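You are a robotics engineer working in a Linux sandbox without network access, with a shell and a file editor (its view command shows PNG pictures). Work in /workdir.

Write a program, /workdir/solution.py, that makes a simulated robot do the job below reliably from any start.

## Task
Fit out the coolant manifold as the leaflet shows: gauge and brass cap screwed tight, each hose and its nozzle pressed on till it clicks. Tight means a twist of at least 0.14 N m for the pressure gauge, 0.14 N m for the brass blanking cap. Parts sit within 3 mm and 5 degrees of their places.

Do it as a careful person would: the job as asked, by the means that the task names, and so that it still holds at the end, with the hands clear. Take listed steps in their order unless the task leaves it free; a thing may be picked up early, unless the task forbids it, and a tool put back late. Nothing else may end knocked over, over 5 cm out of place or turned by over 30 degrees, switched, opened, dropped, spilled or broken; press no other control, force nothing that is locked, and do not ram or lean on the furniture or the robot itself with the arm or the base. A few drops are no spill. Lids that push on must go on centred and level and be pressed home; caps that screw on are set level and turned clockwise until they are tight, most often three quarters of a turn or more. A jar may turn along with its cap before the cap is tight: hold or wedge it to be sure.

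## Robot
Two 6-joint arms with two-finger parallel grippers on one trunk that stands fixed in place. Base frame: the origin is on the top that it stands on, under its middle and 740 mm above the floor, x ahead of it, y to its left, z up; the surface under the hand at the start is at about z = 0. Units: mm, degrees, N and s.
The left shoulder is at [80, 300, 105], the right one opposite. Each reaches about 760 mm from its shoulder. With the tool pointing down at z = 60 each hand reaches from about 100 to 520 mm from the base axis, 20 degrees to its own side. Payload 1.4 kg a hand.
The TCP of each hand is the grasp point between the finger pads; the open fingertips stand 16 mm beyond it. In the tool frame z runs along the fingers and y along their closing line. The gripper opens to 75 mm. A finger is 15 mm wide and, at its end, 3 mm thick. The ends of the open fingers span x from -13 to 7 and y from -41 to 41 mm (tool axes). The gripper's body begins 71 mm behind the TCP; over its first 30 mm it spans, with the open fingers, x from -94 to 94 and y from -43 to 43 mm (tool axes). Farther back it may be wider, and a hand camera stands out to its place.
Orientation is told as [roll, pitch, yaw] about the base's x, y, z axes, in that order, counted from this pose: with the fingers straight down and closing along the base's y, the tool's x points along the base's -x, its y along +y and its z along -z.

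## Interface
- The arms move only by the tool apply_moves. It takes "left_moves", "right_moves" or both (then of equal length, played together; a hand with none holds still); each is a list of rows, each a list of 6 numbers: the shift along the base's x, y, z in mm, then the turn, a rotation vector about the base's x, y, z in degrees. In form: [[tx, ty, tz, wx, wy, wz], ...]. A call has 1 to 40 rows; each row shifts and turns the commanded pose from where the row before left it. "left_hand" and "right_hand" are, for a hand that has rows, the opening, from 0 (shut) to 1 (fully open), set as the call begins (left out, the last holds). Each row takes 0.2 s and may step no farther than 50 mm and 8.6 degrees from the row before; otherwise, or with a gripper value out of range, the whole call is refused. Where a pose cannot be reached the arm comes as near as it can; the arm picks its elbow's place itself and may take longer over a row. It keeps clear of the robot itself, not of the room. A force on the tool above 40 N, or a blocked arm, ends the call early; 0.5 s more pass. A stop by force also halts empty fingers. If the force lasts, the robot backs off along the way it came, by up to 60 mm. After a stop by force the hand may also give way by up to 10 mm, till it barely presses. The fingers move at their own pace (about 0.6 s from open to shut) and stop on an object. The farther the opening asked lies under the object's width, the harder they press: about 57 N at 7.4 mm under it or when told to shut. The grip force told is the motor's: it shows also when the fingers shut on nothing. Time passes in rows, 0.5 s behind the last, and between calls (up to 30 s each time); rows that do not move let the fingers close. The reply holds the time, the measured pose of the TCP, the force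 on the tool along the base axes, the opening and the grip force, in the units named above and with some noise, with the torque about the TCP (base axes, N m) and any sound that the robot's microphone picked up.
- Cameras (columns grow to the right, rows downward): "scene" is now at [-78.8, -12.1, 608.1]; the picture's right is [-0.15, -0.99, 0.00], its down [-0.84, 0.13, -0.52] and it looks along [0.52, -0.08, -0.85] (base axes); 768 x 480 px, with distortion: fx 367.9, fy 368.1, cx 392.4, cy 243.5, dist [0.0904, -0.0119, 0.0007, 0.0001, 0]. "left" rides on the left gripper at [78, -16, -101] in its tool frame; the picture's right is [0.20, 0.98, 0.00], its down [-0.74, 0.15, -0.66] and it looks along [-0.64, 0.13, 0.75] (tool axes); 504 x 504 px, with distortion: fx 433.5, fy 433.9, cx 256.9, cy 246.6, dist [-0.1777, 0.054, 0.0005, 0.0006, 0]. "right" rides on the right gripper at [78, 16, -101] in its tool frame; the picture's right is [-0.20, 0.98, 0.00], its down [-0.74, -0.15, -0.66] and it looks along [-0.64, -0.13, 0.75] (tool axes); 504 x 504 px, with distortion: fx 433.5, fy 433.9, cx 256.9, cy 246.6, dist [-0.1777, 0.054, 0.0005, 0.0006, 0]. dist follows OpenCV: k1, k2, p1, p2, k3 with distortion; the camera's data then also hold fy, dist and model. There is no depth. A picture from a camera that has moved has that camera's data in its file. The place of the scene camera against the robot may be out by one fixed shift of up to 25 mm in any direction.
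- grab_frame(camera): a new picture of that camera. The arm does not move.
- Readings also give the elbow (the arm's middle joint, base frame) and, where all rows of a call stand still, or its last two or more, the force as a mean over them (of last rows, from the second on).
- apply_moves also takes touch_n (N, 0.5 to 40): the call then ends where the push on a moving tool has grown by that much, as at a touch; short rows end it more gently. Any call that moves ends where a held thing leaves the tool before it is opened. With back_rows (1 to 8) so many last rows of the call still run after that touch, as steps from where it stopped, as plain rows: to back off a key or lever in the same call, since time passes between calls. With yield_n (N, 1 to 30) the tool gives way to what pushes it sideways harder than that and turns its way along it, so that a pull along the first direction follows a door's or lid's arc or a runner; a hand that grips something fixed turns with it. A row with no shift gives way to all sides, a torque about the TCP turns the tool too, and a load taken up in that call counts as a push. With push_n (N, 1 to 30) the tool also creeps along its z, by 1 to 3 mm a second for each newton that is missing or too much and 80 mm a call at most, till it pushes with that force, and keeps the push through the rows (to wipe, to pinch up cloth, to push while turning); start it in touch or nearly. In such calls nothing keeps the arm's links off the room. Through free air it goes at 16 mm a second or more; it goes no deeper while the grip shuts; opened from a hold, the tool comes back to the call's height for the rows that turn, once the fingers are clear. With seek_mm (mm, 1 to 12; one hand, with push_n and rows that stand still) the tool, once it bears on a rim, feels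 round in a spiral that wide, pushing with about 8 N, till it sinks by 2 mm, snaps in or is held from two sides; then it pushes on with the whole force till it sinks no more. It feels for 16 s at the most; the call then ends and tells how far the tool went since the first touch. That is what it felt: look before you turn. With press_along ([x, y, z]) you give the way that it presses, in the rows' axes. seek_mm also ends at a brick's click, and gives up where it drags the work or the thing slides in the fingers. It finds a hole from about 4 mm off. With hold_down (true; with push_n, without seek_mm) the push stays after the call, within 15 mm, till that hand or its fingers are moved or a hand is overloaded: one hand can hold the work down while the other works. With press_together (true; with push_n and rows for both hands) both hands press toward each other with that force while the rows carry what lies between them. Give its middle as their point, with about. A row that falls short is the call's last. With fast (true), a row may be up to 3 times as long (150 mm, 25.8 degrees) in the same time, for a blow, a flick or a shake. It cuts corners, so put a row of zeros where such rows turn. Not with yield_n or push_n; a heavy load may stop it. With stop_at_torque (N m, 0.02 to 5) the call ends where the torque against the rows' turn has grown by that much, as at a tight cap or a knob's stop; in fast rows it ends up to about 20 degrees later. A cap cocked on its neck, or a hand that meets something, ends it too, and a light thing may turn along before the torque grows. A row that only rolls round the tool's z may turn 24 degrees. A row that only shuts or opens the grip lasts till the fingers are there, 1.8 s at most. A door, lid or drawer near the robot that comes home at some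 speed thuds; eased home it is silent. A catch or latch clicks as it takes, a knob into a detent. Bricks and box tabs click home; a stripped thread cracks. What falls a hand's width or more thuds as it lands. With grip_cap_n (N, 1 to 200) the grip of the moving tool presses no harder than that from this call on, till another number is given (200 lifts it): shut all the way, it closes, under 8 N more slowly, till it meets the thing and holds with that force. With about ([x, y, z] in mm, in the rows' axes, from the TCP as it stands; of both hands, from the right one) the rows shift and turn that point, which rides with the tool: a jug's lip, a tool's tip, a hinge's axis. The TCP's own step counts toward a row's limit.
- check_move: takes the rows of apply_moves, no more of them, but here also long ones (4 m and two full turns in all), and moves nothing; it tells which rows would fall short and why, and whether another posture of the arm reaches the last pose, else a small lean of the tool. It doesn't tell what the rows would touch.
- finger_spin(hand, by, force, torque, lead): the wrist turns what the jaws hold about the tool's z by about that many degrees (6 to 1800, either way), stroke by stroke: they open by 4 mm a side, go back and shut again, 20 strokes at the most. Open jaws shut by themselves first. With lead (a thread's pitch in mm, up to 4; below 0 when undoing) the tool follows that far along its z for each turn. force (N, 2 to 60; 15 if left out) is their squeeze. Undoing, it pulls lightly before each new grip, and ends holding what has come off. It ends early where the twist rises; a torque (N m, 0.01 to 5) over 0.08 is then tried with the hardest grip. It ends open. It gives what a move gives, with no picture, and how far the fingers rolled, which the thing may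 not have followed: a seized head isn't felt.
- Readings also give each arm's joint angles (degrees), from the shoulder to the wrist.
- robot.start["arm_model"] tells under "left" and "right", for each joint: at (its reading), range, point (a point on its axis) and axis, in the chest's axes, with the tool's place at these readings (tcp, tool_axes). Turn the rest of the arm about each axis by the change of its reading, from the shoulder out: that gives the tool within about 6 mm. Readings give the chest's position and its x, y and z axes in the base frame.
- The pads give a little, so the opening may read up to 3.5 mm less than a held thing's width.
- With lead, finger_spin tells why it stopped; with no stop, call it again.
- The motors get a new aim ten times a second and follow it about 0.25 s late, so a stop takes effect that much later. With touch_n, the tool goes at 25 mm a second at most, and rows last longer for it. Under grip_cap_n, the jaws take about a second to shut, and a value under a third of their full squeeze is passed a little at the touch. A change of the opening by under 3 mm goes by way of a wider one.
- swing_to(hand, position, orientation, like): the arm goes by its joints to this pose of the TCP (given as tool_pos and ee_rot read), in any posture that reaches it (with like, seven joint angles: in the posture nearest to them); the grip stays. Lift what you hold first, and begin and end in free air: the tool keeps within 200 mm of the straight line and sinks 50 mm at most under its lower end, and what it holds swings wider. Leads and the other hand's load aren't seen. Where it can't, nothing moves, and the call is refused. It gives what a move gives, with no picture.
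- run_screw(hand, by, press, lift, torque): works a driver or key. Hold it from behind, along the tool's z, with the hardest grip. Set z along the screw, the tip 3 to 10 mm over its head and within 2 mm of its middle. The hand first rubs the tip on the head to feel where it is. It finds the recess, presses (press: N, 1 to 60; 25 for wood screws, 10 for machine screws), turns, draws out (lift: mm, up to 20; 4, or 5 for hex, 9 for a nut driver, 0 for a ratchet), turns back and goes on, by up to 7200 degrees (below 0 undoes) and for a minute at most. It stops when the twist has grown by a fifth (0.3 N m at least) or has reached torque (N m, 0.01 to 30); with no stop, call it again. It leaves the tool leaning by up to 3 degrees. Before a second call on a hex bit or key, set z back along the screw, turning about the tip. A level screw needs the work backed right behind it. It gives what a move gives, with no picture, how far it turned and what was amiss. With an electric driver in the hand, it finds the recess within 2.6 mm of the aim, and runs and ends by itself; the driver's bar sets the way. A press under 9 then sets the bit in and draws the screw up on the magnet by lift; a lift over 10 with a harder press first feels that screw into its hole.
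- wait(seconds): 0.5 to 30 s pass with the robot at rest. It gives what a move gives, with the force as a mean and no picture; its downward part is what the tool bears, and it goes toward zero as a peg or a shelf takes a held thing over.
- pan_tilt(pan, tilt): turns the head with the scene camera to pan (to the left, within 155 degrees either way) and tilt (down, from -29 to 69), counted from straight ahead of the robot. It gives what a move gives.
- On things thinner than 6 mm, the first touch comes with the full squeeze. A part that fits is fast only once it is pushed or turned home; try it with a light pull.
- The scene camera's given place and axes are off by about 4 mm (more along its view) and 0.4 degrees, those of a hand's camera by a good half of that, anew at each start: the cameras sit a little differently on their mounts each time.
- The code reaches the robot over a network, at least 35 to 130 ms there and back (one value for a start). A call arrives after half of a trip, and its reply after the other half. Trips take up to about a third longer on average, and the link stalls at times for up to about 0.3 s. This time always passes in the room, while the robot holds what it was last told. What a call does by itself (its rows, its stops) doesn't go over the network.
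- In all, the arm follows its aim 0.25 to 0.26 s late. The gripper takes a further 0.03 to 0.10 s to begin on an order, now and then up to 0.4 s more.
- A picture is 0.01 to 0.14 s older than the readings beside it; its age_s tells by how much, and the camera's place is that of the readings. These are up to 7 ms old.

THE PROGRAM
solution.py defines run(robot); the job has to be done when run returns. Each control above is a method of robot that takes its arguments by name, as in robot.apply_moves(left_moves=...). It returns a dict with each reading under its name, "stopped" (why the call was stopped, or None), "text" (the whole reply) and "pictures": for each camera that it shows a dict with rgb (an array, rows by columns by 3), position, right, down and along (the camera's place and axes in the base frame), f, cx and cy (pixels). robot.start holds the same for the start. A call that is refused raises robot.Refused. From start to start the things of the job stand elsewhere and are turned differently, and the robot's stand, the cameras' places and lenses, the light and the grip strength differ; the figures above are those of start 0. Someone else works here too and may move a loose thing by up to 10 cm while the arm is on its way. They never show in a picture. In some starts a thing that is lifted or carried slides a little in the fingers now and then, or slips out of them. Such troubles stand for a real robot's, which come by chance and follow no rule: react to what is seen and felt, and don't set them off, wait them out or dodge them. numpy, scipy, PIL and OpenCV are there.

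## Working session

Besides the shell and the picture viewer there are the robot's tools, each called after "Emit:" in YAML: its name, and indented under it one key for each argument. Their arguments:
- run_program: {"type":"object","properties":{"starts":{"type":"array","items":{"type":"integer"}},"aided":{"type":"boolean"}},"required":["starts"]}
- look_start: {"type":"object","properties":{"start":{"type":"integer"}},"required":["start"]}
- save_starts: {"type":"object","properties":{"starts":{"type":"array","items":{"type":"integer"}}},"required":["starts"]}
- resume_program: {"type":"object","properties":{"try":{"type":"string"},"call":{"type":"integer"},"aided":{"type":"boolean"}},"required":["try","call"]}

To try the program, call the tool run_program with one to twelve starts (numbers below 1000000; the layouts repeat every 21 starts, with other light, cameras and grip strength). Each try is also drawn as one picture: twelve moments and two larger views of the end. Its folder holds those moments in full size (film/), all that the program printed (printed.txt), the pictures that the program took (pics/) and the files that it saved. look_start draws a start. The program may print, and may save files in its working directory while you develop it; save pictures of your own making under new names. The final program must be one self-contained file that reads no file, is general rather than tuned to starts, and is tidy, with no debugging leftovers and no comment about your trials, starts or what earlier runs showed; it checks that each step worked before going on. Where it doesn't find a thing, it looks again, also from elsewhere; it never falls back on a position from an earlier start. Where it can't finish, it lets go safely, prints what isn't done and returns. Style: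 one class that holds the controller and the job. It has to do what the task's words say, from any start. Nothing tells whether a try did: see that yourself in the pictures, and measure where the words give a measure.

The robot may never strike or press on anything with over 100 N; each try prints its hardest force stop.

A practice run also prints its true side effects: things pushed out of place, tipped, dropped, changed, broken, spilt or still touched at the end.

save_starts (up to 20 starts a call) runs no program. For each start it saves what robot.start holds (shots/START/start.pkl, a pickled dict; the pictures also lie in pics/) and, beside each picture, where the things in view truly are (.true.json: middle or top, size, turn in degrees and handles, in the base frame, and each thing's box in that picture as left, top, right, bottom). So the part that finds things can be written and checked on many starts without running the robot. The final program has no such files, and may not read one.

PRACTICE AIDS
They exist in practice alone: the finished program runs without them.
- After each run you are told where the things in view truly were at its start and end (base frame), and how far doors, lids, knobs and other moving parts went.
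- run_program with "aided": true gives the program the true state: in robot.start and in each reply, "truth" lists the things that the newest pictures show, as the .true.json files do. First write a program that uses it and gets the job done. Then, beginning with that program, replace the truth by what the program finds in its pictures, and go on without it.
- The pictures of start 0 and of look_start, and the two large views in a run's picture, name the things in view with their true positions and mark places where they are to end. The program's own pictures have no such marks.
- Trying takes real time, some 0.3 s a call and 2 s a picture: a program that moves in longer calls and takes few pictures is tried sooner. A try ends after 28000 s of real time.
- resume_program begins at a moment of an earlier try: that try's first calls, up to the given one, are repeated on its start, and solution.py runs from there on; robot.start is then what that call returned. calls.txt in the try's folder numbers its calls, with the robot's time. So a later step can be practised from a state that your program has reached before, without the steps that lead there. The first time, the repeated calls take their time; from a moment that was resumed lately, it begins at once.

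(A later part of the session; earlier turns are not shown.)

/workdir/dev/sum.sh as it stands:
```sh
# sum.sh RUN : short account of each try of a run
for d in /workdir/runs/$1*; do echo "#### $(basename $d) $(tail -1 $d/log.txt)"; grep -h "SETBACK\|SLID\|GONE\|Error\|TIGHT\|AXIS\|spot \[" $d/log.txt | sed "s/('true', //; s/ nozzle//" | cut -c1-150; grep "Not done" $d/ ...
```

Emit:
run_program:
  starts: [1,2,3,4,5,6]
  aided: true

```text
start 1: the program ran to its end; ended at 2313 s after 1411 calls; force stops 0; side effects: none; picture: runs/025_start1/film.png
truly, at the start (base frame, mm): pressure gauge middle [187.0, -47.0, 17.0], turned -102.0 degrees; brass blanking cap middle [419.0, -242.0, 8.0], turned -146.0 degrees; long coolant hose middle [424.0, -58.0, 63.0], turned -103.0 degrees; medium coolant hose middle [371.0, -46.0, 49.0], turned -103.0 degrees; short coolant hose middle [132.0, -12.0, 25.0], turned -122.0 degrees; needle nozzle middle [427.0, -303.0, 20.0], turned 18.0 degrees; wide nozzle middle [298.0, -221.0, 14.0], turned 149.0 degrees; yellow collet middle [419.0, 182.0, 23.0], turned -90.0 degrees; blue collet middle [363.0, 182.0, 23.0], turned -90.0 degrees; blue collet middle [307.0, 182.0, 23.0], turned -90.0 degrees; knurled collet nut middle [255.0, 289.0, 11.0], turned -90.0 degrees; nozzle peg board middle [340.0, -425.0, 9.0], turned -90.0 degrees; ball stylus middle [419.0, 128.0, 47.0], turned -90.0 degrees; knurled collet nut middle [255.0, 363.0, 11.0], turned -90.0 degrees; spot drill middle [363.0, 128.0, 43.0], turned -90.0 degrees; collet block middle [335.0, 155.0, 9.0], turned -90.0 degrees
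truly, at the end (base frame, mm): pressure gauge middle [340.0, -120.0, 51.0], turned -141.0 degrees; brass blanking cap middle [340.0, -320.0, 42.0], turned -27.0 degrees; long coolant hose middle [340.0, -220.0, 89.0], turned -162.0 degrees; medium coolant hose middle [340.0, -178.0, 75.0], turned 168.0 degrees; short coolant hose middle [340.0, -262.0, 61.0], turned -171.0 degrees; needle nozzle middle [334.0, -209.0, 156.0], turned -47.0 degrees; shower nozzle middle [340.0, -178.0, 122.0], turned -153.0 degrees; wide nozzle middle [340.0, -262.0, 92.0], turned -111.0 degrees; coolant manifold leaflet middle [592.0, -241.0, 133.0], turned -87.0 degrees; blue collet middle [363.0, 182.0, 23.0], turned -90.0 degrees; blue collet middle [307.0, 182.0, 23.0], turned -90.0 degrees; spot drill middle [363.0, 128.0, 43.0], turned -90.0 degrees; knurled collet nut middle [255.0, 289.0, 11.0], turned -90.0 degrees; nozzle peg board middle [340.0, -425.0, 9.0], turned -90.0 degrees; edge finder middle [251.0, 128.0, 45.0], turned -90.0 degrees; yellow collet middle [419.0, 182.0, 23.0], turned -90.0 degrees
Setback in fit: it did not stay on
Setback in fit: it is not to be found
Setback in fit: it is not to be found
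Setback in fit: it is not to be found
Setback in fit: it is not to be found
Setback in fit: it is not to be found
Setback in fit: it is not to be found
Setback in fit: it is not to be found
Setback in fit: it is not to be found
Setback in fit: it is not to be found
Setback in fit: it is not to be found
Setback in fit: it is not to be found
Not done: ['wide nozzle']

start 2: the program ran to its end; ended at 1012 s after 1206 calls; force stops 0; side effects: none; picture: runs/025_start2/film.png
truly, at the start (base frame, mm): pressure gauge middle [436.0, -100.0, 17.0], turned -51.0 degrees; brass blanking cap middle [414.0, -241.0, 8.0], turned -37.0 degrees; long coolant hose middle [289.0, -25.0, 63.0], turned -61.0 degrees; medium coolant hose middle [241.0, -51.0, 49.0], turned -61.0 degrees; short coolant hose middle [245.0, -188.0, 25.0], turned 161.0 degrees; shower nozzle middle [227.0, -267.0, 16.0], turned -132.0 degrees; yellow collet middle [419.0, 182.0, 23.0], turned -90.0 degrees; blue collet middle [363.0, 182.0, 23.0], turned -90.0 degrees; blue collet middle [307.0, 182.0, 23.0], turned -90.0 degrees; knurled collet nut middle [255.0, 289.0, 11.0], turned -90.0 degrees; nozzle peg board middle [340.0, -425.0, 9.0], turned -90.0 degrees; ball stylus middle [419.0, 128.0, 47.0], turned -90.0 degrees; spot drill middle [363.0, 128.0, 43.0], turned -90.0 degrees; knurled collet nut middle [255.0, 363.0, 11.0], turned -90.0 degrees; collet block middle [335.0, 155.0, 9.0], turned -90.0 degrees; engraving point middle [307.0, 128.0, 42.0], turned -90.0 degrees
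truly, at the end (base frame, mm): pressure gauge middle [340.0, -120.0, 51.0], turned 108.0 degrees; brass blanking cap middle [340.0, -320.0, 42.0], turned 63.0 degrees; long coolant hose middle [340.0, -220.0, 89.0], turned -62.0 degrees; medium coolant hose middle [340.0, -178.0, 75.0], turned -81.0 degrees; short coolant hose middle [340.0, -262.0, 61.0], turned 141.0 degrees; needle nozzle middle [130.0, -311.0, 20.0], turned 171.0 degrees; shower nozzle middle [340.0, -178.0, 122.0], turned -152.0 degrees; wide nozzle middle [126.0, -364.0, 14.0], turned -135.0 degrees; blue collet middle [363.0, 182.0, 23.0], turned -90.0 degrees; blue collet middle [307.0, 182.0, 23.0], turned -90.0 degrees; spot drill middle [363.0, 128.0, 43.0], turned -90.0 degrees; knurled collet nut middle [255.0, 289.0, 11.0], turned -90.0 degrees; yellow collet middle [419.0, 182.0, 23.0], turned -90.0 degrees; edge finder middle [251.0, 128.0, 45.0], turned -90.0 degrees; engraving point middle [307.0, 128.0, 42.0], turned -90.0 degrees; ball stylus middle [419.0, 128.0, 47.0], turned -90.0 degrees
Setback in fit: no hand can get at it
Setback in fit: no free way
Setback in fit: no free way
Setback in fit: no free way
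Setback in fit: no free way
Setback in fit: no free way
Setback in fit: no free way
Setback in fit: no free way
Setback in fit: no hand can get at it
Setback in fit: no hand can get at it
Setback in fit: no free way
Setback in fit: no hand can get at it
Setback in fit: no free way
Setback in fit: no free way
Setback in fit: no free way
Setback in fit: no free way
Setback in fit: no hand can get at it
Setback in fit: no hand can get at it
Setback in fit: no free way
Setback in fit: no free way
Setback in fit: no free way
Setback in fit: the hand does not get to its place
Setback in fit: the hand does not get to its place
Setback in fit: no free way
Not done: ['needle nozzle', 'wide nozzle']

start 3: the program ran to its end; ended at 926 s after 626 calls; force stops 0; side effects: none; picture: runs/025_start3/film.png
truly, at the start (base frame, mm): pressure gauge middle [239.0, -349.0, 17.0], turned -4.0 degrees; brass blanking cap middle [235.0, -186.0, 8.0], turned -88.0 degrees; long coolant hose middle [421.0, -51.0, 63.0], turned -101.0 degrees; medium coolant hose middle [368.0, -41.0, 49.0], turned -101.0 degrees; short coolant hose middle [178.0, -135.0, 25.0], turned -49.0 degrees; needle nozzle middle [272.0, -267.0, 20.0], turned 138.0 degrees; shower nozzle middle [443.0, -166.0, 16.0], turned -111.0 degrees; wide nozzle middle [455.0, -257.0, 14.0], turned 166.0 degrees; yellow collet middle [419.0, 182.0, 23.0], turned -90.0 degrees; blue collet middle [363.0, 182.0, 23.0], turned -90.0 degrees; blue collet middle [307.0, 182.0, 23.0], turned -90.0 degrees; knurled collet nut middle [255.0, 289.0, 11.0], turned -90.0 degrees; nozzle peg board middle [340.0, -425.0, 9.0], turned -90.0 degrees; ball stylus middle [419.0, 128.0, 47.0], turned -90.0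 degrees; spot drill middle [363.0, 128.0, 43.0], turned -90.0 degrees; collet block middle [335.0, 155.0, 9.0], turned -90.0 degrees
truly, at the end (base frame, mm): pressure gauge middle [340.0, -120.0, 51.0], turned -43.0 degrees; brass blanking cap middle [340.0, -320.0, 42.0], turned -8.0 degrees; long coolant hose middle [340.0, -220.0, 89.0], turned -161.0 degrees; medium coolant hose middle [340.0, -178.0, 75.0], turned -160.0 degrees; short coolant hose middle [340.0, -262.0, 61.0], turned 1.0 degrees; needle nozzle middle [308.0, -250.0, 20.0], turned 155.0 degrees; shower nozzle middle [340.0, -178.0, 122.0], turned -129.0 degrees; wide nozzle middle [340.0, -262.0, 93.0], turned -41.0 degrees; blue collet middle [363.0, 182.0, 23.0], turned -90.0 degrees; blue collet middle [307.0, 182.0, 23.0], turned -90.0 degrees; spot drill middle [363.0, 128.0, 43.0], turned -90.0 degrees; knurled collet nut middle [255.0, 289.0, 11.0], turned -90.0 degrees; yellow collet middle [419.0, 182.0, 23.0], turned -90.0 degrees; edge finder middle [251.0, 128.0, 45.0], turned -90.0 degrees; engraving point middle [307.0, 128.0, 42.0], turned -90.0 degrees; ball stylus middle [419.0, 128.0, 47.0], turned -90.0 degrees
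Setback in fit: the move was stopped: stopped in row 10 (right hand): the held thing left the tool; the commanded pose is now the measured one
Setback in fit: no hand can get at it
Setback in fit: no hand can get at it
Setback in fit: no hand can get at it
Setback in fit: no hand can get at it
Setback in fit: no hand can get at it
Setback in fit: no hand can get at it
Setback in fit: no hand can get at it
Setback in fit: no hand can get at it
Setback in fit: no hand can get at it
Setback in fit: no hand can get at it
Setback in fit: no hand can get at it
Not done: ['needle nozzle']

start 4: the program ran to its end; ended at 984 s after 670 calls; force stops 0; side effects: none; picture: runs/025_start4/film.png
truly, at the start (base frame, mm): pressure gauge middle [458.0, 69.0, 17.0], turned -95.0 degrees; brass blanking cap middle [412.0, -292.0, 8.0], turned -34.0 degrees; long coolant hose middle [331.0, -26.0, 63.0], turned -70.0 degrees; medium coolant hose middle [280.0, -44.0, 49.0], turned -70.0 degrees; short coolant hose middle [348.0, -165.0, 25.0], turned 158.0 degrees; needle nozzle middle [231.0, -263.0, 20.0], turned -151.0 degrees; wide nozzle middle [125.0, -270.0, 14.0], turned 105.0 degrees; yellow collet middle [369.0, 182.0, 23.0], turned -90.0 degrees; coolant manifold leaflet middle [557.0, -260.0, 133.0], turned -94.0 degrees; blue collet middle [313.0, 182.0, 23.0], turned -90.0 degrees; tool holder leaflet middle [539.0, 400.0, 133.0], turned -90.0 degrees; ball stylus middle [369.0, 128.0, 47.0], turned -90.0 degrees; spot drill middle [313.0, 128.0, 43.0], turned -90.0 degrees; blue collet middle [257.0, 182.0, 23.0], turned -90.0 degrees; nozzle peg board middle [290.0, -425.0, 9.0], turned -90.0 degrees; collet block middle [285.0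, 155.0, 9.0], turned -90.0 degrees
truly, at the end (base frame, mm): pressure gauge middle [290.0, -120.0, 51.0], turned 15.0 degrees; brass blanking cap middle [290.0, -320.0, 42.0], turned -84.0 degrees; long coolant hose middle [290.0, -220.0, 89.0], turned -129.0 degrees; medium coolant hose middle [290.0, -178.0, 75.0], turned -120.0 degrees; short coolant hose middle [290.0, -262.0, 61.0], turned 129.0 degrees; needle nozzle middle [290.0, -220.0, 156.0], turned -81.0 degrees; shower nozzle middle [290.0, -178.0, 122.0], turned 159.0 degrees; wide nozzle middle [290.0, -262.0, 92.0], turned 24.0 degrees; tool holder leaflet middle [539.0, 400.0, 133.0], turned -90.0 degrees; blue collet middle [313.0, 182.0, 23.0], turned -90.0 degrees; yellow collet middle [369.0, 182.0, 23.0], turned -90.0 degrees; ball stylus middle [369.0, 128.0, 47.0], turned -90.0 degrees; spot drill middle [313.0, 128.0, 43.0], turned -90.0 degrees; blue collet middle [257.0, 182.0, 23.0], turned -90.0 degrees; coolant manifold leaflet middle [557.0, -260.0, 133.0], turned -94.0 degrees; engraving point middle [257.0, 128.0, 42.0], turned -90.0 degrees
Setback in fit: it is not where it was
Setback in fit: it is not where it was
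Setback in fit: the hand does not get to its place
Not done: []

start 5: the program ran to its end; ended at 918 s after 580 calls; force stops 0; side effects: none; picture: runs/025_start5/film.png
truly, at the start (base frame, mm): pressure gauge middle [89.0, -47.0, 17.0], turned 144.0 degrees; brass blanking cap middle [119.0, -108.0, 8.0], turned -84.0 degrees; long coolant hose middle [374.0, -33.0, 63.0], turned -89.0 degrees; medium coolant hose middle [320.0, -34.0, 49.0], turned -89.0 degrees; short coolant hose middle [443.0, 69.0, 25.0], turned 100.0 degrees; needle nozzle middle [359.0, -113.0, 20.0], turned 88.0 degrees; shower nozzle middle [371.0, -352.0, 16.0], turned 122.0 degrees; wide nozzle middle [348.0, -188.0, 14.0], turned 2.0 degrees; coolant manifold leaflet middle [540.0, -238.0, 133.0], turned -84.0 degrees; yellow collet middle [369.0, 182.0, 23.0], turned -90.0 degrees; tool holder leaflet middle [539.0, 400.0, 133.0], turned -90.0 degrees; blue collet middle [313.0, 182.0, 23.0], turned -90.0 degrees; ball stylus middle [369.0, 128.0, 47.0], turned -90.0 degrees; spot drill middle [313.0, 128.0, 43.0], turned -90.0 degrees; blue collet middle [257.0, 182.0, 23.0], turned -90.0 degrees; nozzle peg board middle [290.0, -425.0, 9.0], turned -90.0 degrees
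truly, at the end (base frame, mm): pressure gauge middle [290.0, -120.0, 51.0], turned -146.0 degrees; brass blanking cap middle [290.0, -320.0, 42.0], turned -123.0 degrees; long coolant hose middle [290.0, -220.0, 89.0], turned -139.0 degrees; medium coolant hose middle [290.0, -178.0, 75.0], turned -128.0 degrees; short coolant hose middle [453.0, 109.0, 9.0], turned 148.0 degrees; needle nozzle middle [290.0, -220.0, 154.0], turned 8.0 degrees; shower nozzle middle [290.0, -178.0, 122.0], turned -146.0 degrees; wide nozzle middle [348.0, -188.0, 14.0], turned 2.0 degrees; tool holder leaflet middle [539.0, 400.0, 133.0], turned -90.0 degrees; blue collet middle [313.0, 182.0, 23.0], turned -90.0 degrees; yellow collet middle [369.0, 182.0, 23.0], turned -90.0 degrees; ball stylus middle [369.0, 128.0, 47.0], turned -90.0 degrees; spot drill middle [313.0, 128.0, 43.0], turned -90.0 degrees; blue collet middle [257.0, 182.0, 23.0], turned -90.0 degrees; coolant manifold leaflet middle [540.0, -238.0, 133.0], turned -84.0 degrees; engraving point middle [257.0, 128.0, 42.0], turned -90.0 degrees
Setback in fit: the hand does not get to its place
Setback in fit: the move was stopped: stopped in row 12 (right hand): the held thing left the tool; the commanded pose is now the measured one
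Setback in fit: no hand can get at it
Setback in fit: no hand can get at it
Setback in fit: no hand can get at it
Setback in fit: the move was stopped: stopped in row 9 (right hand): the held thing left the tool; the commanded pose is now the measured one
Setback in fit: no hand can get at it
Setback in fit: no hand can get at it
Setback in fit: no hand can get at it
Setback in fit: no hand can get at it
Setback in fit: no hand can get at it
Setback in fit: no hand can get at it
Setback in fit: no hand can get at it
Setback in fit: no hand can get at it
Not done: ['short hose', 'wide nozzle']

start 6: the program ran to its end; ended at 658 s after 467 calls; force stops 0; side effects: none; picture: runs/025_start6/film.png
truly, at the start (base frame, mm): pressure gauge middle [445.0, -71.0, 17.0], turned -3.0 degrees; long coolant hose middle [305.0, -44.0, 63.0], turned -73.0 degrees; medium coolant hose middle [254.0, -60.0, 49.0], turned -73.0 degrees; short coolant hose middle [247.0, -154.0, 25.0], turned 8.0 degrees; shower nozzle middle [232.0, -255.0, 16.0], turned -50.0 degrees; wide nozzle middle [279.0, -343.0, 14.0], turned -128.0 degrees; yellow collet middle [419.0, 182.0, 23.0], turned -90.0 degrees; blue collet middle [363.0, 182.0, 23.0], turned -90.0 degrees; blue collet middle [307.0, 182.0, 23.0], turned -90.0 degrees; knurled collet nut middle [255.0, 289.0, 11.0], turned -90.0 degrees; nozzle peg board middle [340.0, -425.0, 9.0], turned -90.0 degrees; ball stylus middle [419.0, 128.0, 47.0], turned -90.0 degrees; spot drill middle [363.0, 128.0, 43.0], turned -90.0 degrees; knurled collet nut middle [255.0, 363.0, 11.0], turned -90.0 degrees; collet block middle [335.0, 155.0, 9.0], turned -90.0 degrees; yellow collet middle [251.0, 182.0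, 23.0], turned -90.0 degrees
truly, at the end (base frame, mm): pressure gauge middle [340.0, -120.0, 51.0], turned 137.0 degrees; brass blanking cap middle [340.0, -320.0, 42.0], turned -34.0 degrees; long coolant hose middle [340.0, -220.0, 89.0], turned -73.0 degrees; medium coolant hose middle [340.0, -178.0, 75.0], turned 178.0 degrees; short coolant hose middle [340.0, -262.0, 61.0], turned 67.0 degrees; needle nozzle middle [340.0, -220.0, 154.0], turned 175.0 degrees; shower nozzle middle [340.0, -178.0, 122.0], turned 40.0 degrees; wide nozzle middle [340.0, -262.0, 92.0], turned 1.0 degrees; blue collet middle [363.0, 182.0, 23.0], turned -90.0 degrees; blue collet middle [307.0, 182.0, 23.0], turned -90.0 degrees; spot drill middle [363.0, 128.0, 43.0], turned -90.0 degrees; knurled collet nut middle [255.0, 289.0, 11.0], turned -90.0 degrees; edge finder middle [251.0, 128.0, 45.0], turned -90.0 degrees; engraving point middle [307.0, 128.0, 42.0], turned -90.0 degrees; yellow collet middle [419.0, 182.0, 23.0], turned -90.0 degrees; yellow collet middle [251.0, 182.0, 23.0], turned -90.0 degrees
Not done: []
```

```bash
sh /workdir/dev/sum.sh 025
```

```text
#### 025_start1 real time 1574 cpu 143
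TIGHT turned 1078 foot [ 1.4 99.7 34.3] [-0.46, 0.55, 0.72]
TIGHT turned 1083 foot [  -0.2 -101.6   33.8] [-0.04, 0.07, 0.43]
   SLID 21 0.48 36 [ 2.1 -3.3  0.9] [ 2.1 -3.3  0.9] foot [ -2.  -39.6 119.1] [338.0, -259.0, 131.0], 0, -111.0)
GONE wide [340.0, -262.0, 92.0], 0, -111.0)
SETBACK Setback('it did not stay on')
SETBACK Setback('it is not to be found')
SETBACK Setback('it is not to be found')
SETBACK Setback('it is not to be found')
AXIS needle [0.3 0.3] [340.0, -220.0, 154.0], 0, -52.0)
AXIS shower [2.  0.4] [340.0, -178.0, 122.0], 0, -153.0)
SETBACK Setback('it is not to be found')
SETBACK Setback('it is not to be found')
SETBACK Setback('it is not to be found')
SETBACK Setback('it is not to be found')
AXIS needle [0. 0.] [334.0, -209.0, 156.0], 39, -47.0)
AXIS shower [1.3 0.5] [340.0, -178.0, 122.0], 0, -153.0)
SETBACK Setback('it is not to be found')
SETBACK Setback('it is not to be found')
SETBACK Setback('it is not to be found')
SETBACK Setback('it is not to be found')
AXIS needle [0. 0.] [334.0, -209.0, 156.0], 39, -47.0)
AXIS shower [1.6 0.4] [340.0, -178.0, 122.0], 0, -153.0)
Not done: ['wide nozzle']
#### 025_start2 real time 855 cpu 80
TIGHT turned 1081 foot [  1.3 100.2  33.9] [-0.09, 0.21, 0.43]
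TIGHT turned 1103 foot [   1.1 -103.3   33.3] [0.06, -0.13, 0.52]
   SLID 64 0.46 97 [-1.   2.4  2.3] [-1.   2.4  2.3] foot [ 1.6 41.1 76.9] [339.0, -177.0, 117.0], 1, -81.0)
   SLID 43 0.46 59 [0.1 1.1 4. ] [0.1 1.1 4. ] foot [  0.9 -39.7  72.9] [340.0, -261.0, 100.0], 1, 141.0)
SETBACK Setback('no hand can get at it')
PLAN NEED(-212,-96|1.5) right 3 lean -13.0 tcp [ 0.8 -1.3 22.4] spot [-122.4   41.1    0. ] 0.5s
SETBACK Setback('no free way')
SETBACK Setback('no free way')
SETBACK Setback('no free way')
SETBACK Setback('no free way')
SETBACK Setback('no free way')
SETBACK Setback('no free way')
SETBACK Setback('no free way')
AXIS shower [-0.2 -0. ] [340.0, -178.0, 122.0], 0, -152.0)
SETBACK Setback('no hand can get at it')
SETBACK Setback('no hand can get at it')
PLAN NEED(-213,-95|1.9) right 1 lean -14.0 tcp [ 0.4 -0.7 18.7] spot [-189.1 -244.6    0. ] 0.5s
SETBACK Setback('no free way')
SETBACK Setback('no hand can get at it')
SETBACK Setback('no free way')
SETBACK Setback('no free way')
SETBACK Setback('no free way')
SETBACK Setback('no free way')
AXIS shower [0.2 0.8] [340.0, -178.0, 122.0], 0, -152.0)
SETBACK Setback('no hand can get at it')
SETBACK Setback('no hand can get at it')
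SETBACK Setback('no free way')
PLAN NEED(-213,-95|1.9) right 1 lean -10.0 tcp [ 0.4 -0.5 21.3] spot [-189.5 -241.9    0. ] 0.5s
SETBACK Setback('no free way')
SETBACK Setback('no free way')
SETBACK Setback('the hand does not get to its place')
SETBACK Setback('the hand does not get to its place')
SETBACK Setback('no free way')
AXIS shower [-1.6  0.3] [340.0, -178.0, 122.0], 0, -152.0)
Not done: ['needle nozzle', 'wide nozzle']
#### 025_start3 real time 738 cpu 64
TIGHT turned 1080 foot [ 1.4 98.9 34. ] [-0.07, 0.05, 0.73]
TIGHT turned 1089 foot [  -0.9 -101.    33.9] [-0.08, 0.07, 0.53]
   SLID 36 0.42 51 [-0.1  1.3  2.9] [-0.1  1.3  2.9] foot [  0.  -40.   71.6] [339.0, -261.0, 98.0], 1, 1.0)
SETBACK Setback('the move was stopped: stopped in row 10 (right hand): the held thing left the tool; the commanded pose is now the measured one')
SETBACK Setback('no hand can get at it')
SETBACK Setback('no hand can get at it')
SETBACK Setback('no hand can get at it')
AXIS shower [1.6 0.2] [340.0, -178.0, 122.0], 0, -129.0)
AXIS wide [ 5.4 -1.7] [340.0, -262.0, 92.0], 1, -43.0)
SETBACK Setback('no hand can get at it')
SETBACK Setback('no hand can get at it')
SETBACK Setback('no hand can get at it')
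SETBACK Setback('no hand can get at it')
AXIS shower [1.  0.7] [340.0, -178.0, 122.0], 0, -129.0)
AXIS wide [ 1.3 -1.4] [340.0, -262.0, 93.0], 1, -42.0)
SETBACK Setback('no hand can get at it')
SETBACK Setback('no hand can get at it')
SETBACK Setback('no hand can get at it')
SETBACK Setback('no hand can get at it')
AXIS shower [-0.3  0.4] [340.0, -178.0, 122.0], 0, -129.0)
AXIS wide [-2.5  1.6] [340.0, -262.0, 93.0], 1, -42.0)
Not done: ['needle nozzle']
#### 025_start4 real time 789 cpu 66
PLAN PRES(167,289|1.8) right 15 lean 31.0 tcp [-2.7 -5.2 31. ] spot [-125.4   34.     0. ] 0.6s
SETBACK Setback('it is not where it was')
PLAN PRES(218,318|1.8) right 10 lean 41.0 tcp [-4.5 -5.3 30.3] spot [-121.5   39.5    0. ] 0.2s
SETBACK Setback('it is not where it was')
PLAN PRES(219,317|1.8) right 11 lean 41.0 tcp [-5.7 -4.1 31.6] spot [-133.6   39.9    0. ] 0.3s
   SLID 3 0.05 52 [2.6 1.3 0.3] [2.6 1.3 0.3] foot [216.4 316.3  26.6] [507.0, 95.0, 44.0], 1, -95.0)
PLAN PRES(-133,36|1.8) right 32 lean -10.0 tcp [ 0.  -0.1 34.9] spot [-157.9 -272.4    0. ] 1.2s
TIGHT turned 1079 foot [  0.3 100.4  34.3] [-0.17, 0.42, 0.5]
TIGHT turned 1082 foot [  -0.5 -100.6   33.5] [0.06, 0.08, 0.46]
   SLID 55 0.56 82 [-0.3  1.4  2.7] [-0.3  1.4  2.7] foot [  2.9 -38.8  71.5] [292.0, -260.0, 99.0], 1, 129.0)
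SETBACK Setback('the hand does not get to its place')
AXIS needle [ -4.4 -13. ] [293.0, -226.0, 156.0], 21, -82.0)
AXIS shower [-1.5  0.3] [290.0, -178.0, 122.0], 1, 159.0)
AXIS wide [ 5.2 -0.9] [290.0, -262.0, 92.0], 0, 25.0)
AXIS needle [-1.   3.3] [290.0, -219.0, 156.0], 4, -81.0)
AXIS shower [0.6 1.1] [290.0, -178.0, 122.0], 1, 159.0)
AXIS wide [-1.5 -0.9] [290.0, -262.0, 92.0], 2, 24.0)
AXIS needle [0.7 0.2] [290.0, -220.0, 156.0], 1, -81.0)
AXIS shower [1. 1.] [290.0, -178.0, 122.0], 1, 159.0)
AXIS wide [-0.2  0.9] [290.0, -262.0, 92.0], 2, 24.0)
#### 025_start5 real time 672 cpu 50
SETBACK Setback('the hand does not get to its place')
TIGHT turned 1079 foot [  0.6 100.4  34.2] [0.11, 0.03, 0.58]
   SLID 6 0.17 27 [-0.1  2.6  0.6] [-0.1  2.6  0.6] foot [  1.4 -98.7  69. ] [290.0, -319.0, 78.0], 3, -123.0)
TIGHT turned 1087 foot [  -0.8 -100.1   33.8] [-0.18, 0.18, 0.46]
SETBACK Setback('the move was stopped: stopped in row 12 (right hand): the held thing left the tool; the commanded pose is now the measured one')
SETBACK Setback('no hand can get at it')
SETBACK Setback('no hand can get at it')
SETBACK Setback('no hand can get at it')
SETBACK Setback('the move was stopped: stopped in row 9 (right hand): the held thing left the tool; the commanded pose is now the measured one')
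AXIS needle [-0.2  0. ] [290.0, -220.0, 154.0], 0, 8.0)
AXIS shower [0.7 0.1] [290.0, -178.0, 122.0], 0, -146.0)
SETBACK Setback('no hand can get at it')
SETBACK Setback('no hand can get at it')
SETBACK Setback('no hand can get at it')
SETBACK Setback('no hand can get at it')
AXIS needle [ 0.  -0.1] [290.0, -220.0, 154.0], 0, 8.0)
AXIS shower [-0.9  0.3] [290.0, -178.0, 122.0], 0, -146.0)
SETBACK Setback('no hand can get at it')
SETBACK Setback('no hand can get at it')
SETBACK Setback('no hand can get at it')
SETBACK Setback('no hand can get at it')
AXIS needle [ 0.6 -0.1] [290.0, -220.0, 154.0], 0, 8.0)
AXIS shower [0.4 0.3] [290.0, -178.0, 122.0], 0, -146.0)
Not done: ['short hose', 'wide nozzle']
#### 025_start6 real time 570 cpu 35
TIGHT turned 1078 foot [  0.5 100.7  33.1] [-0.25, 0.38, 0.65]
TIGHT turned 1091 foot [   1.  -101.9   32.5] [-0.14, 0.17, 0.47]
AXIS needle [0.4 0.1] [340.0, -220.0, 154.0], 0, 175.0)
AXIS shower [0.8 0.5] [340.0, -178.0, 122.0], 1, 40.0)
AXIS wide [-0.1  1.1] [340.0, -262.0, 92.0], 0, 1.0)
```

```bash
cd /workdir; ls; ls dev dev/src; wc -l dev/src/*.py; cat dev/build.sh; cat solution.py
```

```text
dev
pics
runs
shots
solution.py
start0
tmp
dev:
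__pycache__
ba0.py
build.sh
cam.py
col.py
dbg.py
det.py
det2.py
drv.py
ed.py
exp.py
fake.py
h1.py
h2.py
kin.py
man0.py
mapv.py
mont.py
ov.py
show.py
sol.py
src
sum.sh
t1.py
t10.py
t11.py
t12.py
t13.py
t14.py
t15.py
t16.py
t17.py
t18.py
t2.py
t3.py
t4.py
t5.py
t6.py
t7.py
t8.py
t9.py
vis.py
vw.py
wrapper.py

dev/src:
a_head.py
b_geom.py
c_things.py
d_vision.py
e_body.py
f_find.py
j_job.py
k_job.py
   16 dev/src/a_head.py
  199 dev/src/b_geom.py
   39 dev/src/c_things.py
  268 dev/src/d_vision.py
   96 dev/src/e_body.py
  150 dev/src/f_find.py
  314 dev/src/j_job.py
  479 dev/src/k_job.py
 1561 total
cd /workdir; cat dev/src/[a-z]_*.py > dev/sol.py
import sys; sys.path.insert(0,'/workdir/dev')
from dbg import *
def run(robot): debug_run(robot)
```

```bash
cd /workdir/dev/src; cat a_head.py b_geom.py c_things.py
```

```text
"""Fits out the coolant manifold: gauge, blanking cap, three hoses and their nozzles.

All places are kept in the manifold's frame (mm, degrees): origin on the bench under its middle,
x towards its back, y towards the gauge end, z up. The joint readings are too coarse for the fits,
so every hand picture that shows the manifold also refines a calibration of that arm.
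"""
from contextlib import suppress
from types import SimpleNamespace as Bag

import cv2
import numpy as np
from scipy import ndimage
from scipy.spatial.transform import Rotation

X, Y, Z = np.eye(3)


# ---------------------------------------------------------------- geometry

def length(v):
    return np.linalg.norm(v, axis=-1)


def unit(v):
    return v / np.maximum(length(v)[..., None], 1e-9)


def turn(vector):
    """Rotation matrices of rotation vectors in degrees."""
    return Rotation.from_rotvec(np.reshape(vector, (-1, 3)), degrees=True).as_matrix().reshape(np.shape(vector) + (3,))


def turn_of(matrix):
    return Rotation.from_matrix(matrix.reshape(-1, 3, 3)).as_rotvec(degrees=True).reshape(matrix.shape[:-1])


def angle_between(a, b):
    return np.degrees(np.arccos(np.clip((unit(a) * unit(b)).sum(-1), -1, 1)))


def swing(a, b):
    """The smallest rotation that takes the direction a to b."""
    axis = np.cross(a, b)
    return turn(unit(axis if length(axis) > 1e-9 else np.cross(a, [0.6, 0.8, 0])) * angle_between(a, b))


def frame(rotation=np.eye(3), position=np.zeros(3)):
    """4 x 4 poses of rotations and positions, which are broadcast together."""
    pose = np.zeros(np.broadcast_shapes(np.shape(rotation)[:-2], np.shape(position)[:-1]) + (4, 4))
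    pose[..., :3, :3], pose[..., :3, 3], pose[..., 3, 3] = rotation, position, 1
    return pose


def inverse(pose):
    return np.linalg.inv(pose)


def carry(pose, points):
    return np.asarray(points, float) @ np.swapaxes(pose[..., :3, :3], -1, -2) + pose[..., None, :3, 3]


def shifted(pose, shift):
    return frame(pose[..., :3, :3], pose[..., :3, 3] + shift)


def upright(pose, position):
    """The pose with its z stood up the shortest way, at this position."""
    return frame(swing(pose[:3, 2], Z) @ pose[:3, :3], position)


def nudged(pose, step):
    """The pose shifted by step[:3] and turned about its own origin by step[3:]."""
    return frame(turn(step[..., 3:]) @ pose[..., :3, :3], pose[..., :3, 3] + step[..., :3])


def step_between(start, end):
    spin = turn_of(end[..., :3, :3] @ np.swapaxes(start[..., :3, :3], -1, -2))
    return np.concatenate([end[..., :3, 3] - start[..., :3, 3], spin], -1)


def circle(count):
    angle = np.arange(count) * 2 * np.pi / count
    return np.c_[np.cos(angle), np.sin(angle), np.zeros(count)]


def ramp(value, zero, one):
    return np.clip((value - zero) / (one - zero), 0, 1)


# ---------------------------------------------------------------- kinematics

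JOINTS = [0, 1, 3, 4, 5, 6]
STRETCHED = np.array([0., 0, 90, 0, 90, 0])
STRETCHED_AXES = np.array([Z, Y, Y, Y, Z, X])
STRETCHED_TOOL = np.array([-Z, Y, X]).T
TOOL_DOWN = np.diag([-1., 1, -1])

# An arm's calibration: shift of its foot, joint offsets, sag of the pitch joints, camera mount.
FOOT, OFFSETS, SAG, MOUNT = slice(0, 3), slice(3, 9), slice(9, 12), slice(12, 18)
CALIBRATION_MEAN = np.zeros(18)
CALIBRATION_SPREAD = np.r_[15, 15, 1.5, 1.2, 1.5, 2, 3, 2, 3, .5, .5, .5, 2, 2, 2, .25, .25, .25]
PICTURE_SPREAD = np.r_[.4, .4, .4, .15, .15, .15]


def read_pose(reply, side):
    rotation = Rotation.from_euler("xyz", reply[side + "_ee_rot"], degrees=True).as_matrix()
    return frame(rotation @ TOOL_DOWN, reply[side + "_tool_pos"])


def read_camera(picture):
    u, _, v = np.linalg.svd(np.array([picture["right"], picture["down"], picture["along"]], float).T)
    return frame(u @ v, picture["position"])


def make_arm(start, side):
    """Link lengths and limits from the robot's own model, with angles counted from the stretched pose."""
    model = start["arm_model"][side]
    at, limits, axes = (np.array(model[key], float)[JOINTS] for key in ("at", "range", "axis"))
    points = np.vstack([np.array(model["point"])[JOINTS], model["tcp"]]) + start["chest position"]
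    for i in range(6):
        rotation = turn(unit(axes[i]) * (STRETCHED[i] - at[i]))
        points[i + 1:] = (points[i + 1:] - points[i]) @ rotation.T + points[i]
        axes[i + 1:] = axes[i + 1:] @ rotation.T
    sign = np.sign((axes * STRETCHED_AXES).sum(1))
    links = np.diff(points[:4, 0] + 1j * points[:4, 2])
    return Bag(side=side, root=frame(position=points[0]), links=np.r_[links, points[4, 0] - points[3, 0]],
               hand=(points[6] - [points[4, 0], *points[5, 1:]]) @ STRETCHED_TOOL,
               limits=np.sort((limits.T - STRETCHED) * sign, axis=0),
               mount=inverse(read_pose(start, side)) @ read_camera(start["pictures"][side]),
               calibration=CALIBRATION_MEAN.copy(), doubt=np.diag(CALIBRATION_SPREAD ** 2), sights=[],
               stand=frame(position=points[0]), held=None)


def link_ends(arm, joints):
    """Shoulder, elbow, wrist and swivel in the arm's upright plane, as reach + i * height."""
    pitch = np.cumsum(joints[..., :4] * [0, 1, 1, 1], -1)
    return np.cumsum(arm.links * np.exp(-1j * np.radians(pitch)), -1)


def forward(arm, joints):
    """The tool's poses and the link ends, in the frame of the arm's root."""
    ends, heading = link_ends(arm, joints), np.radians(joints[..., :1])
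    points = np.stack([ends.real * np.cos(heading), ends.real * np.sin(heading), ends.imag], -1)
    rotation = (turn(joints[..., :1] * Z) @ turn(joints[..., 1:4].sum(-1, keepdims=True) * Y)
                @ turn(joints[..., 4:5] * Z) @ turn(joints[..., 5:] * X) @ STRETCHED_TOOL)
    return frame(rotation, points[..., 3, :] + rotation @ arm.hand), points


def backward(arm, pose):
    """Joint angles, elbow up, for poses in the root's frame; nan where they are out of reach."""
    swivel = pose[..., :3, 3] - pose[..., :3, :3] @ arm.hand
    heading = np.degrees(np.arctan2(swivel[..., 1], swivel[..., 0]))
    wrist = turn(-heading[..., None] * Z) @ pose[..., :3, :3] @ STRETCHED_TOOL.T
    pitch = np.arctan2(-wrist[..., 2, 0], wrist[..., 0, 0])
    pitch = np.where(pitch < -np.pi / 2, pitch + 2 * np.pi, pitch)
    shoulder, upper, fore, last = arm.links
    span = length(swivel[..., :2]) + 1j * swivel[..., 2] - shoulder - last * np.exp(-1j * pitch)
    cosine = (abs(span) ** 2 - abs(upper) ** 2 - abs(fore) ** 2) / (2 * abs(upper) * abs(fore))
    elbow = np.arccos(np.where(abs(cosine) < 1, cosine, np.nan)) + np.angle(fore / upper)
    lean = np.angle((upper + fore * np.exp(-1j * elbow)) * np.conj(span))
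    return np.degrees(np.stack([np.radians(heading), lean, elbow, pitch - lean - elbow,
                                np.arcsin(np.clip(wrist[..., 1, 0], -1, 1)),
                                np.arctan2(-wrist[..., 1, 2], wrist[..., 1, 1])], -1))


def joint_error(arm, joints, calibration):
    """True less read joint angles: fixed offsets, and a sag that grows with each joint's lever."""
    reach = link_ends(arm, joints).real
    lever = (reach[..., 3:] - reach[..., :3]) / 300 - [1, 1, 0]
    error = np.zeros_like(joints) + calibration[OFFSETS]
    error[..., 1:4] += calibration[SAG] * lever
    return error


def true_tool(arm, read_joints, calibration):
    tool = forward(arm, read_joints + joint_error(arm, read_joints, calibration))[0]
    return shifted(arm.stand @ tool, calibration[FOOT])


def true_mount(arm, calibration):
    return nudged(arm.mount, calibration[MOUNT])


def joints_for(arm, pose):
    """The joint readings at which the tool truly has these poses."""
    joints = backward(arm, inverse(arm.stand) @ shifted(pose, -arm.calibration[FOOT]))
    return joints - joint_error(arm, joints - arm.calibration[OFFSETS], arm.calibration)


def joint_room(arm, joints):
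    """Degrees to the nearest limit, the stretched elbow included; negative where out of reach."""
    room = np.minimum(joints - arm.limits[0], arm.limits[1] - joints).min(-1)
    straight = np.degrees(np.angle(arm.links[2] / arm.links[1]))
    return np.nan_to_num(np.minimum(room, joints[..., 2] - straight - 20), nan=-90)


def camera_slopes(arm, read_joints, calibration):
    """The hand camera's poses, and how they change with each value of the calibration."""
    poses = [true_tool(arm, read_joints, tried) @ true_mount(arm, tried)
             for tried in calibration + .01 * np.eye(19, 18, -1)]
    return poses[0], np.stack([step_between(poses[0], pose) / .01 for pose in poses[1:]], -1)


def calibrate(arm, rounds):
    """Robust least squares over all sights of the manifold."""
    joints, seen, trust = (np.array(column) for column in zip(*arm.sights))
    for i in range(rounds):
        poses, slopes = camera_slopes(arm, joints, arm.calibration)
        miss = step_between(poses, seen)
        badness = np.einsum("ni,nij,nj->n", miss, trust, miss)
        weighted = slopes.transpose(0, 2, 1) @ trust / (1 + badness * (i > 0) / 30)[:, None, None]
        arm.doubt = np.linalg.inv((weighted @ slopes).sum(0) + np.diag(CALIBRATION_SPREAD ** -2))
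        pull = (CALIBRATION_MEAN - arm.calibration) / CALIBRATION_SPREAD ** 2
        arm.calibration = arm.calibration + arm.doubt @ (np.einsum("nij,nj->i", weighted, miss) + pull)


# ---------------------------------------------------------------- the things

def hose_profile(joints):
    ribs = [(radius, 14 * i + z) for i in range(joints) for radius, z in ((8.1, 0), (8.45, 8.5), (5, 13.6))]
    head = (8.1, 0), (8.4, 6), (8.1, 14), (4.4, 14.8), (5.5, 16.7), (5.8, 18.6), (5.5, 20.5), (4.3, 22.4)
    return ribs + [(radius, 14 * joints + z) for radius, z in head]


def make_part(name, colour, profile, seat, hold, base=None):
    """A turned part: its outline as (radius, height) from the foot up, its foot's place when fitted,
    the heights between which it may be pinched, and the part that it goes on."""
    profile = np.array(profile, float)
    return Bag(name=name, colour=colour, profile=profile, radius=profile[:, 0].max(), height=profile[-1, 1],
               seat=np.array([0, *seat], float), hold=hold, base=base, threaded=colour in ("white", "warm"))


GAUGE = make_part("pressure gauge", "white", [(9.5, 0), (9.5, 13.9), (20, 14), (20, 34)], (100, 34), (24, 26))
CAP = make_part("brass blanking cap", "warm", [(12.85, 0), (12.85, 14.9), (11.8, 16)], (-100, 34), (9, 11))
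LONG_HOSE = make_part("long hose", "blue", hose_profile(6), (0, 36), (28, 55))
MEDIUM_HOSE = make_part("medium hose", "blue", hose_profile(4), (42, 36), (26, 48))
SHORT_HOSE = make_part("short hose", "blue", hose_profile(2), (-42, 36), (22, 32))
NEEDLE = make_part("needle nozzle", "orange", [(8.1, 0), (8.5, 13), (2.95, 19), (1.95, 40)],
                   (0, 134), (8, 10), LONG_HOSE)
SHOWER = make_part("shower nozzle", "orange", [(8.1, 0), (8.5, 11), (6, 16), (13, 23), (13, 31), (12.3, 32)],
                   (42, 106), (26, 28), MEDIUM_HOSE)
WIDE = make_part("wide nozzle", "orange", [(8.1, 0), (8.45, 13), (6.9, 18), (6.2, 27), (5.2, 28)],
                 (-42, 78), (8, 10), SHORT_HOSE)
PARTS = [GAUGE, CAP, LONG_HOSE, MEDIUM_HOSE, SHORT_HOSE, NEEDLE, SHOWER, WIDE]
OVERLAP = 8.5  # how far a fitted part reaches down over its spigot, nipple or hose
PITCH = 1.5
DIAL_RADIUS = 17.85
MANIFOLD = np.array([19.83, 121.7, 30.])
SPIGOTS = np.array([[0, y, 45.] for y in (-42, 0, 42)])
NIPPLES = np.array([[0, y, 41.45] for y in (-100, 100)])

SPIGOT_BLOCKS = [(spigot[:2], (10, 10), spigot[2]) for spigot in SPIGOTS]
MANIFOLD_BLOCKS = [((0, 0), MANIFOLD[:2], 30), ((0, 0), (12, 140), 8), ((33, 0), (15, 7), 22), *SPIGOT_BLOCKS,
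                   *((nipple[:2], (7, 7), nipple[2]) for nipple in NIPPLES)]
```

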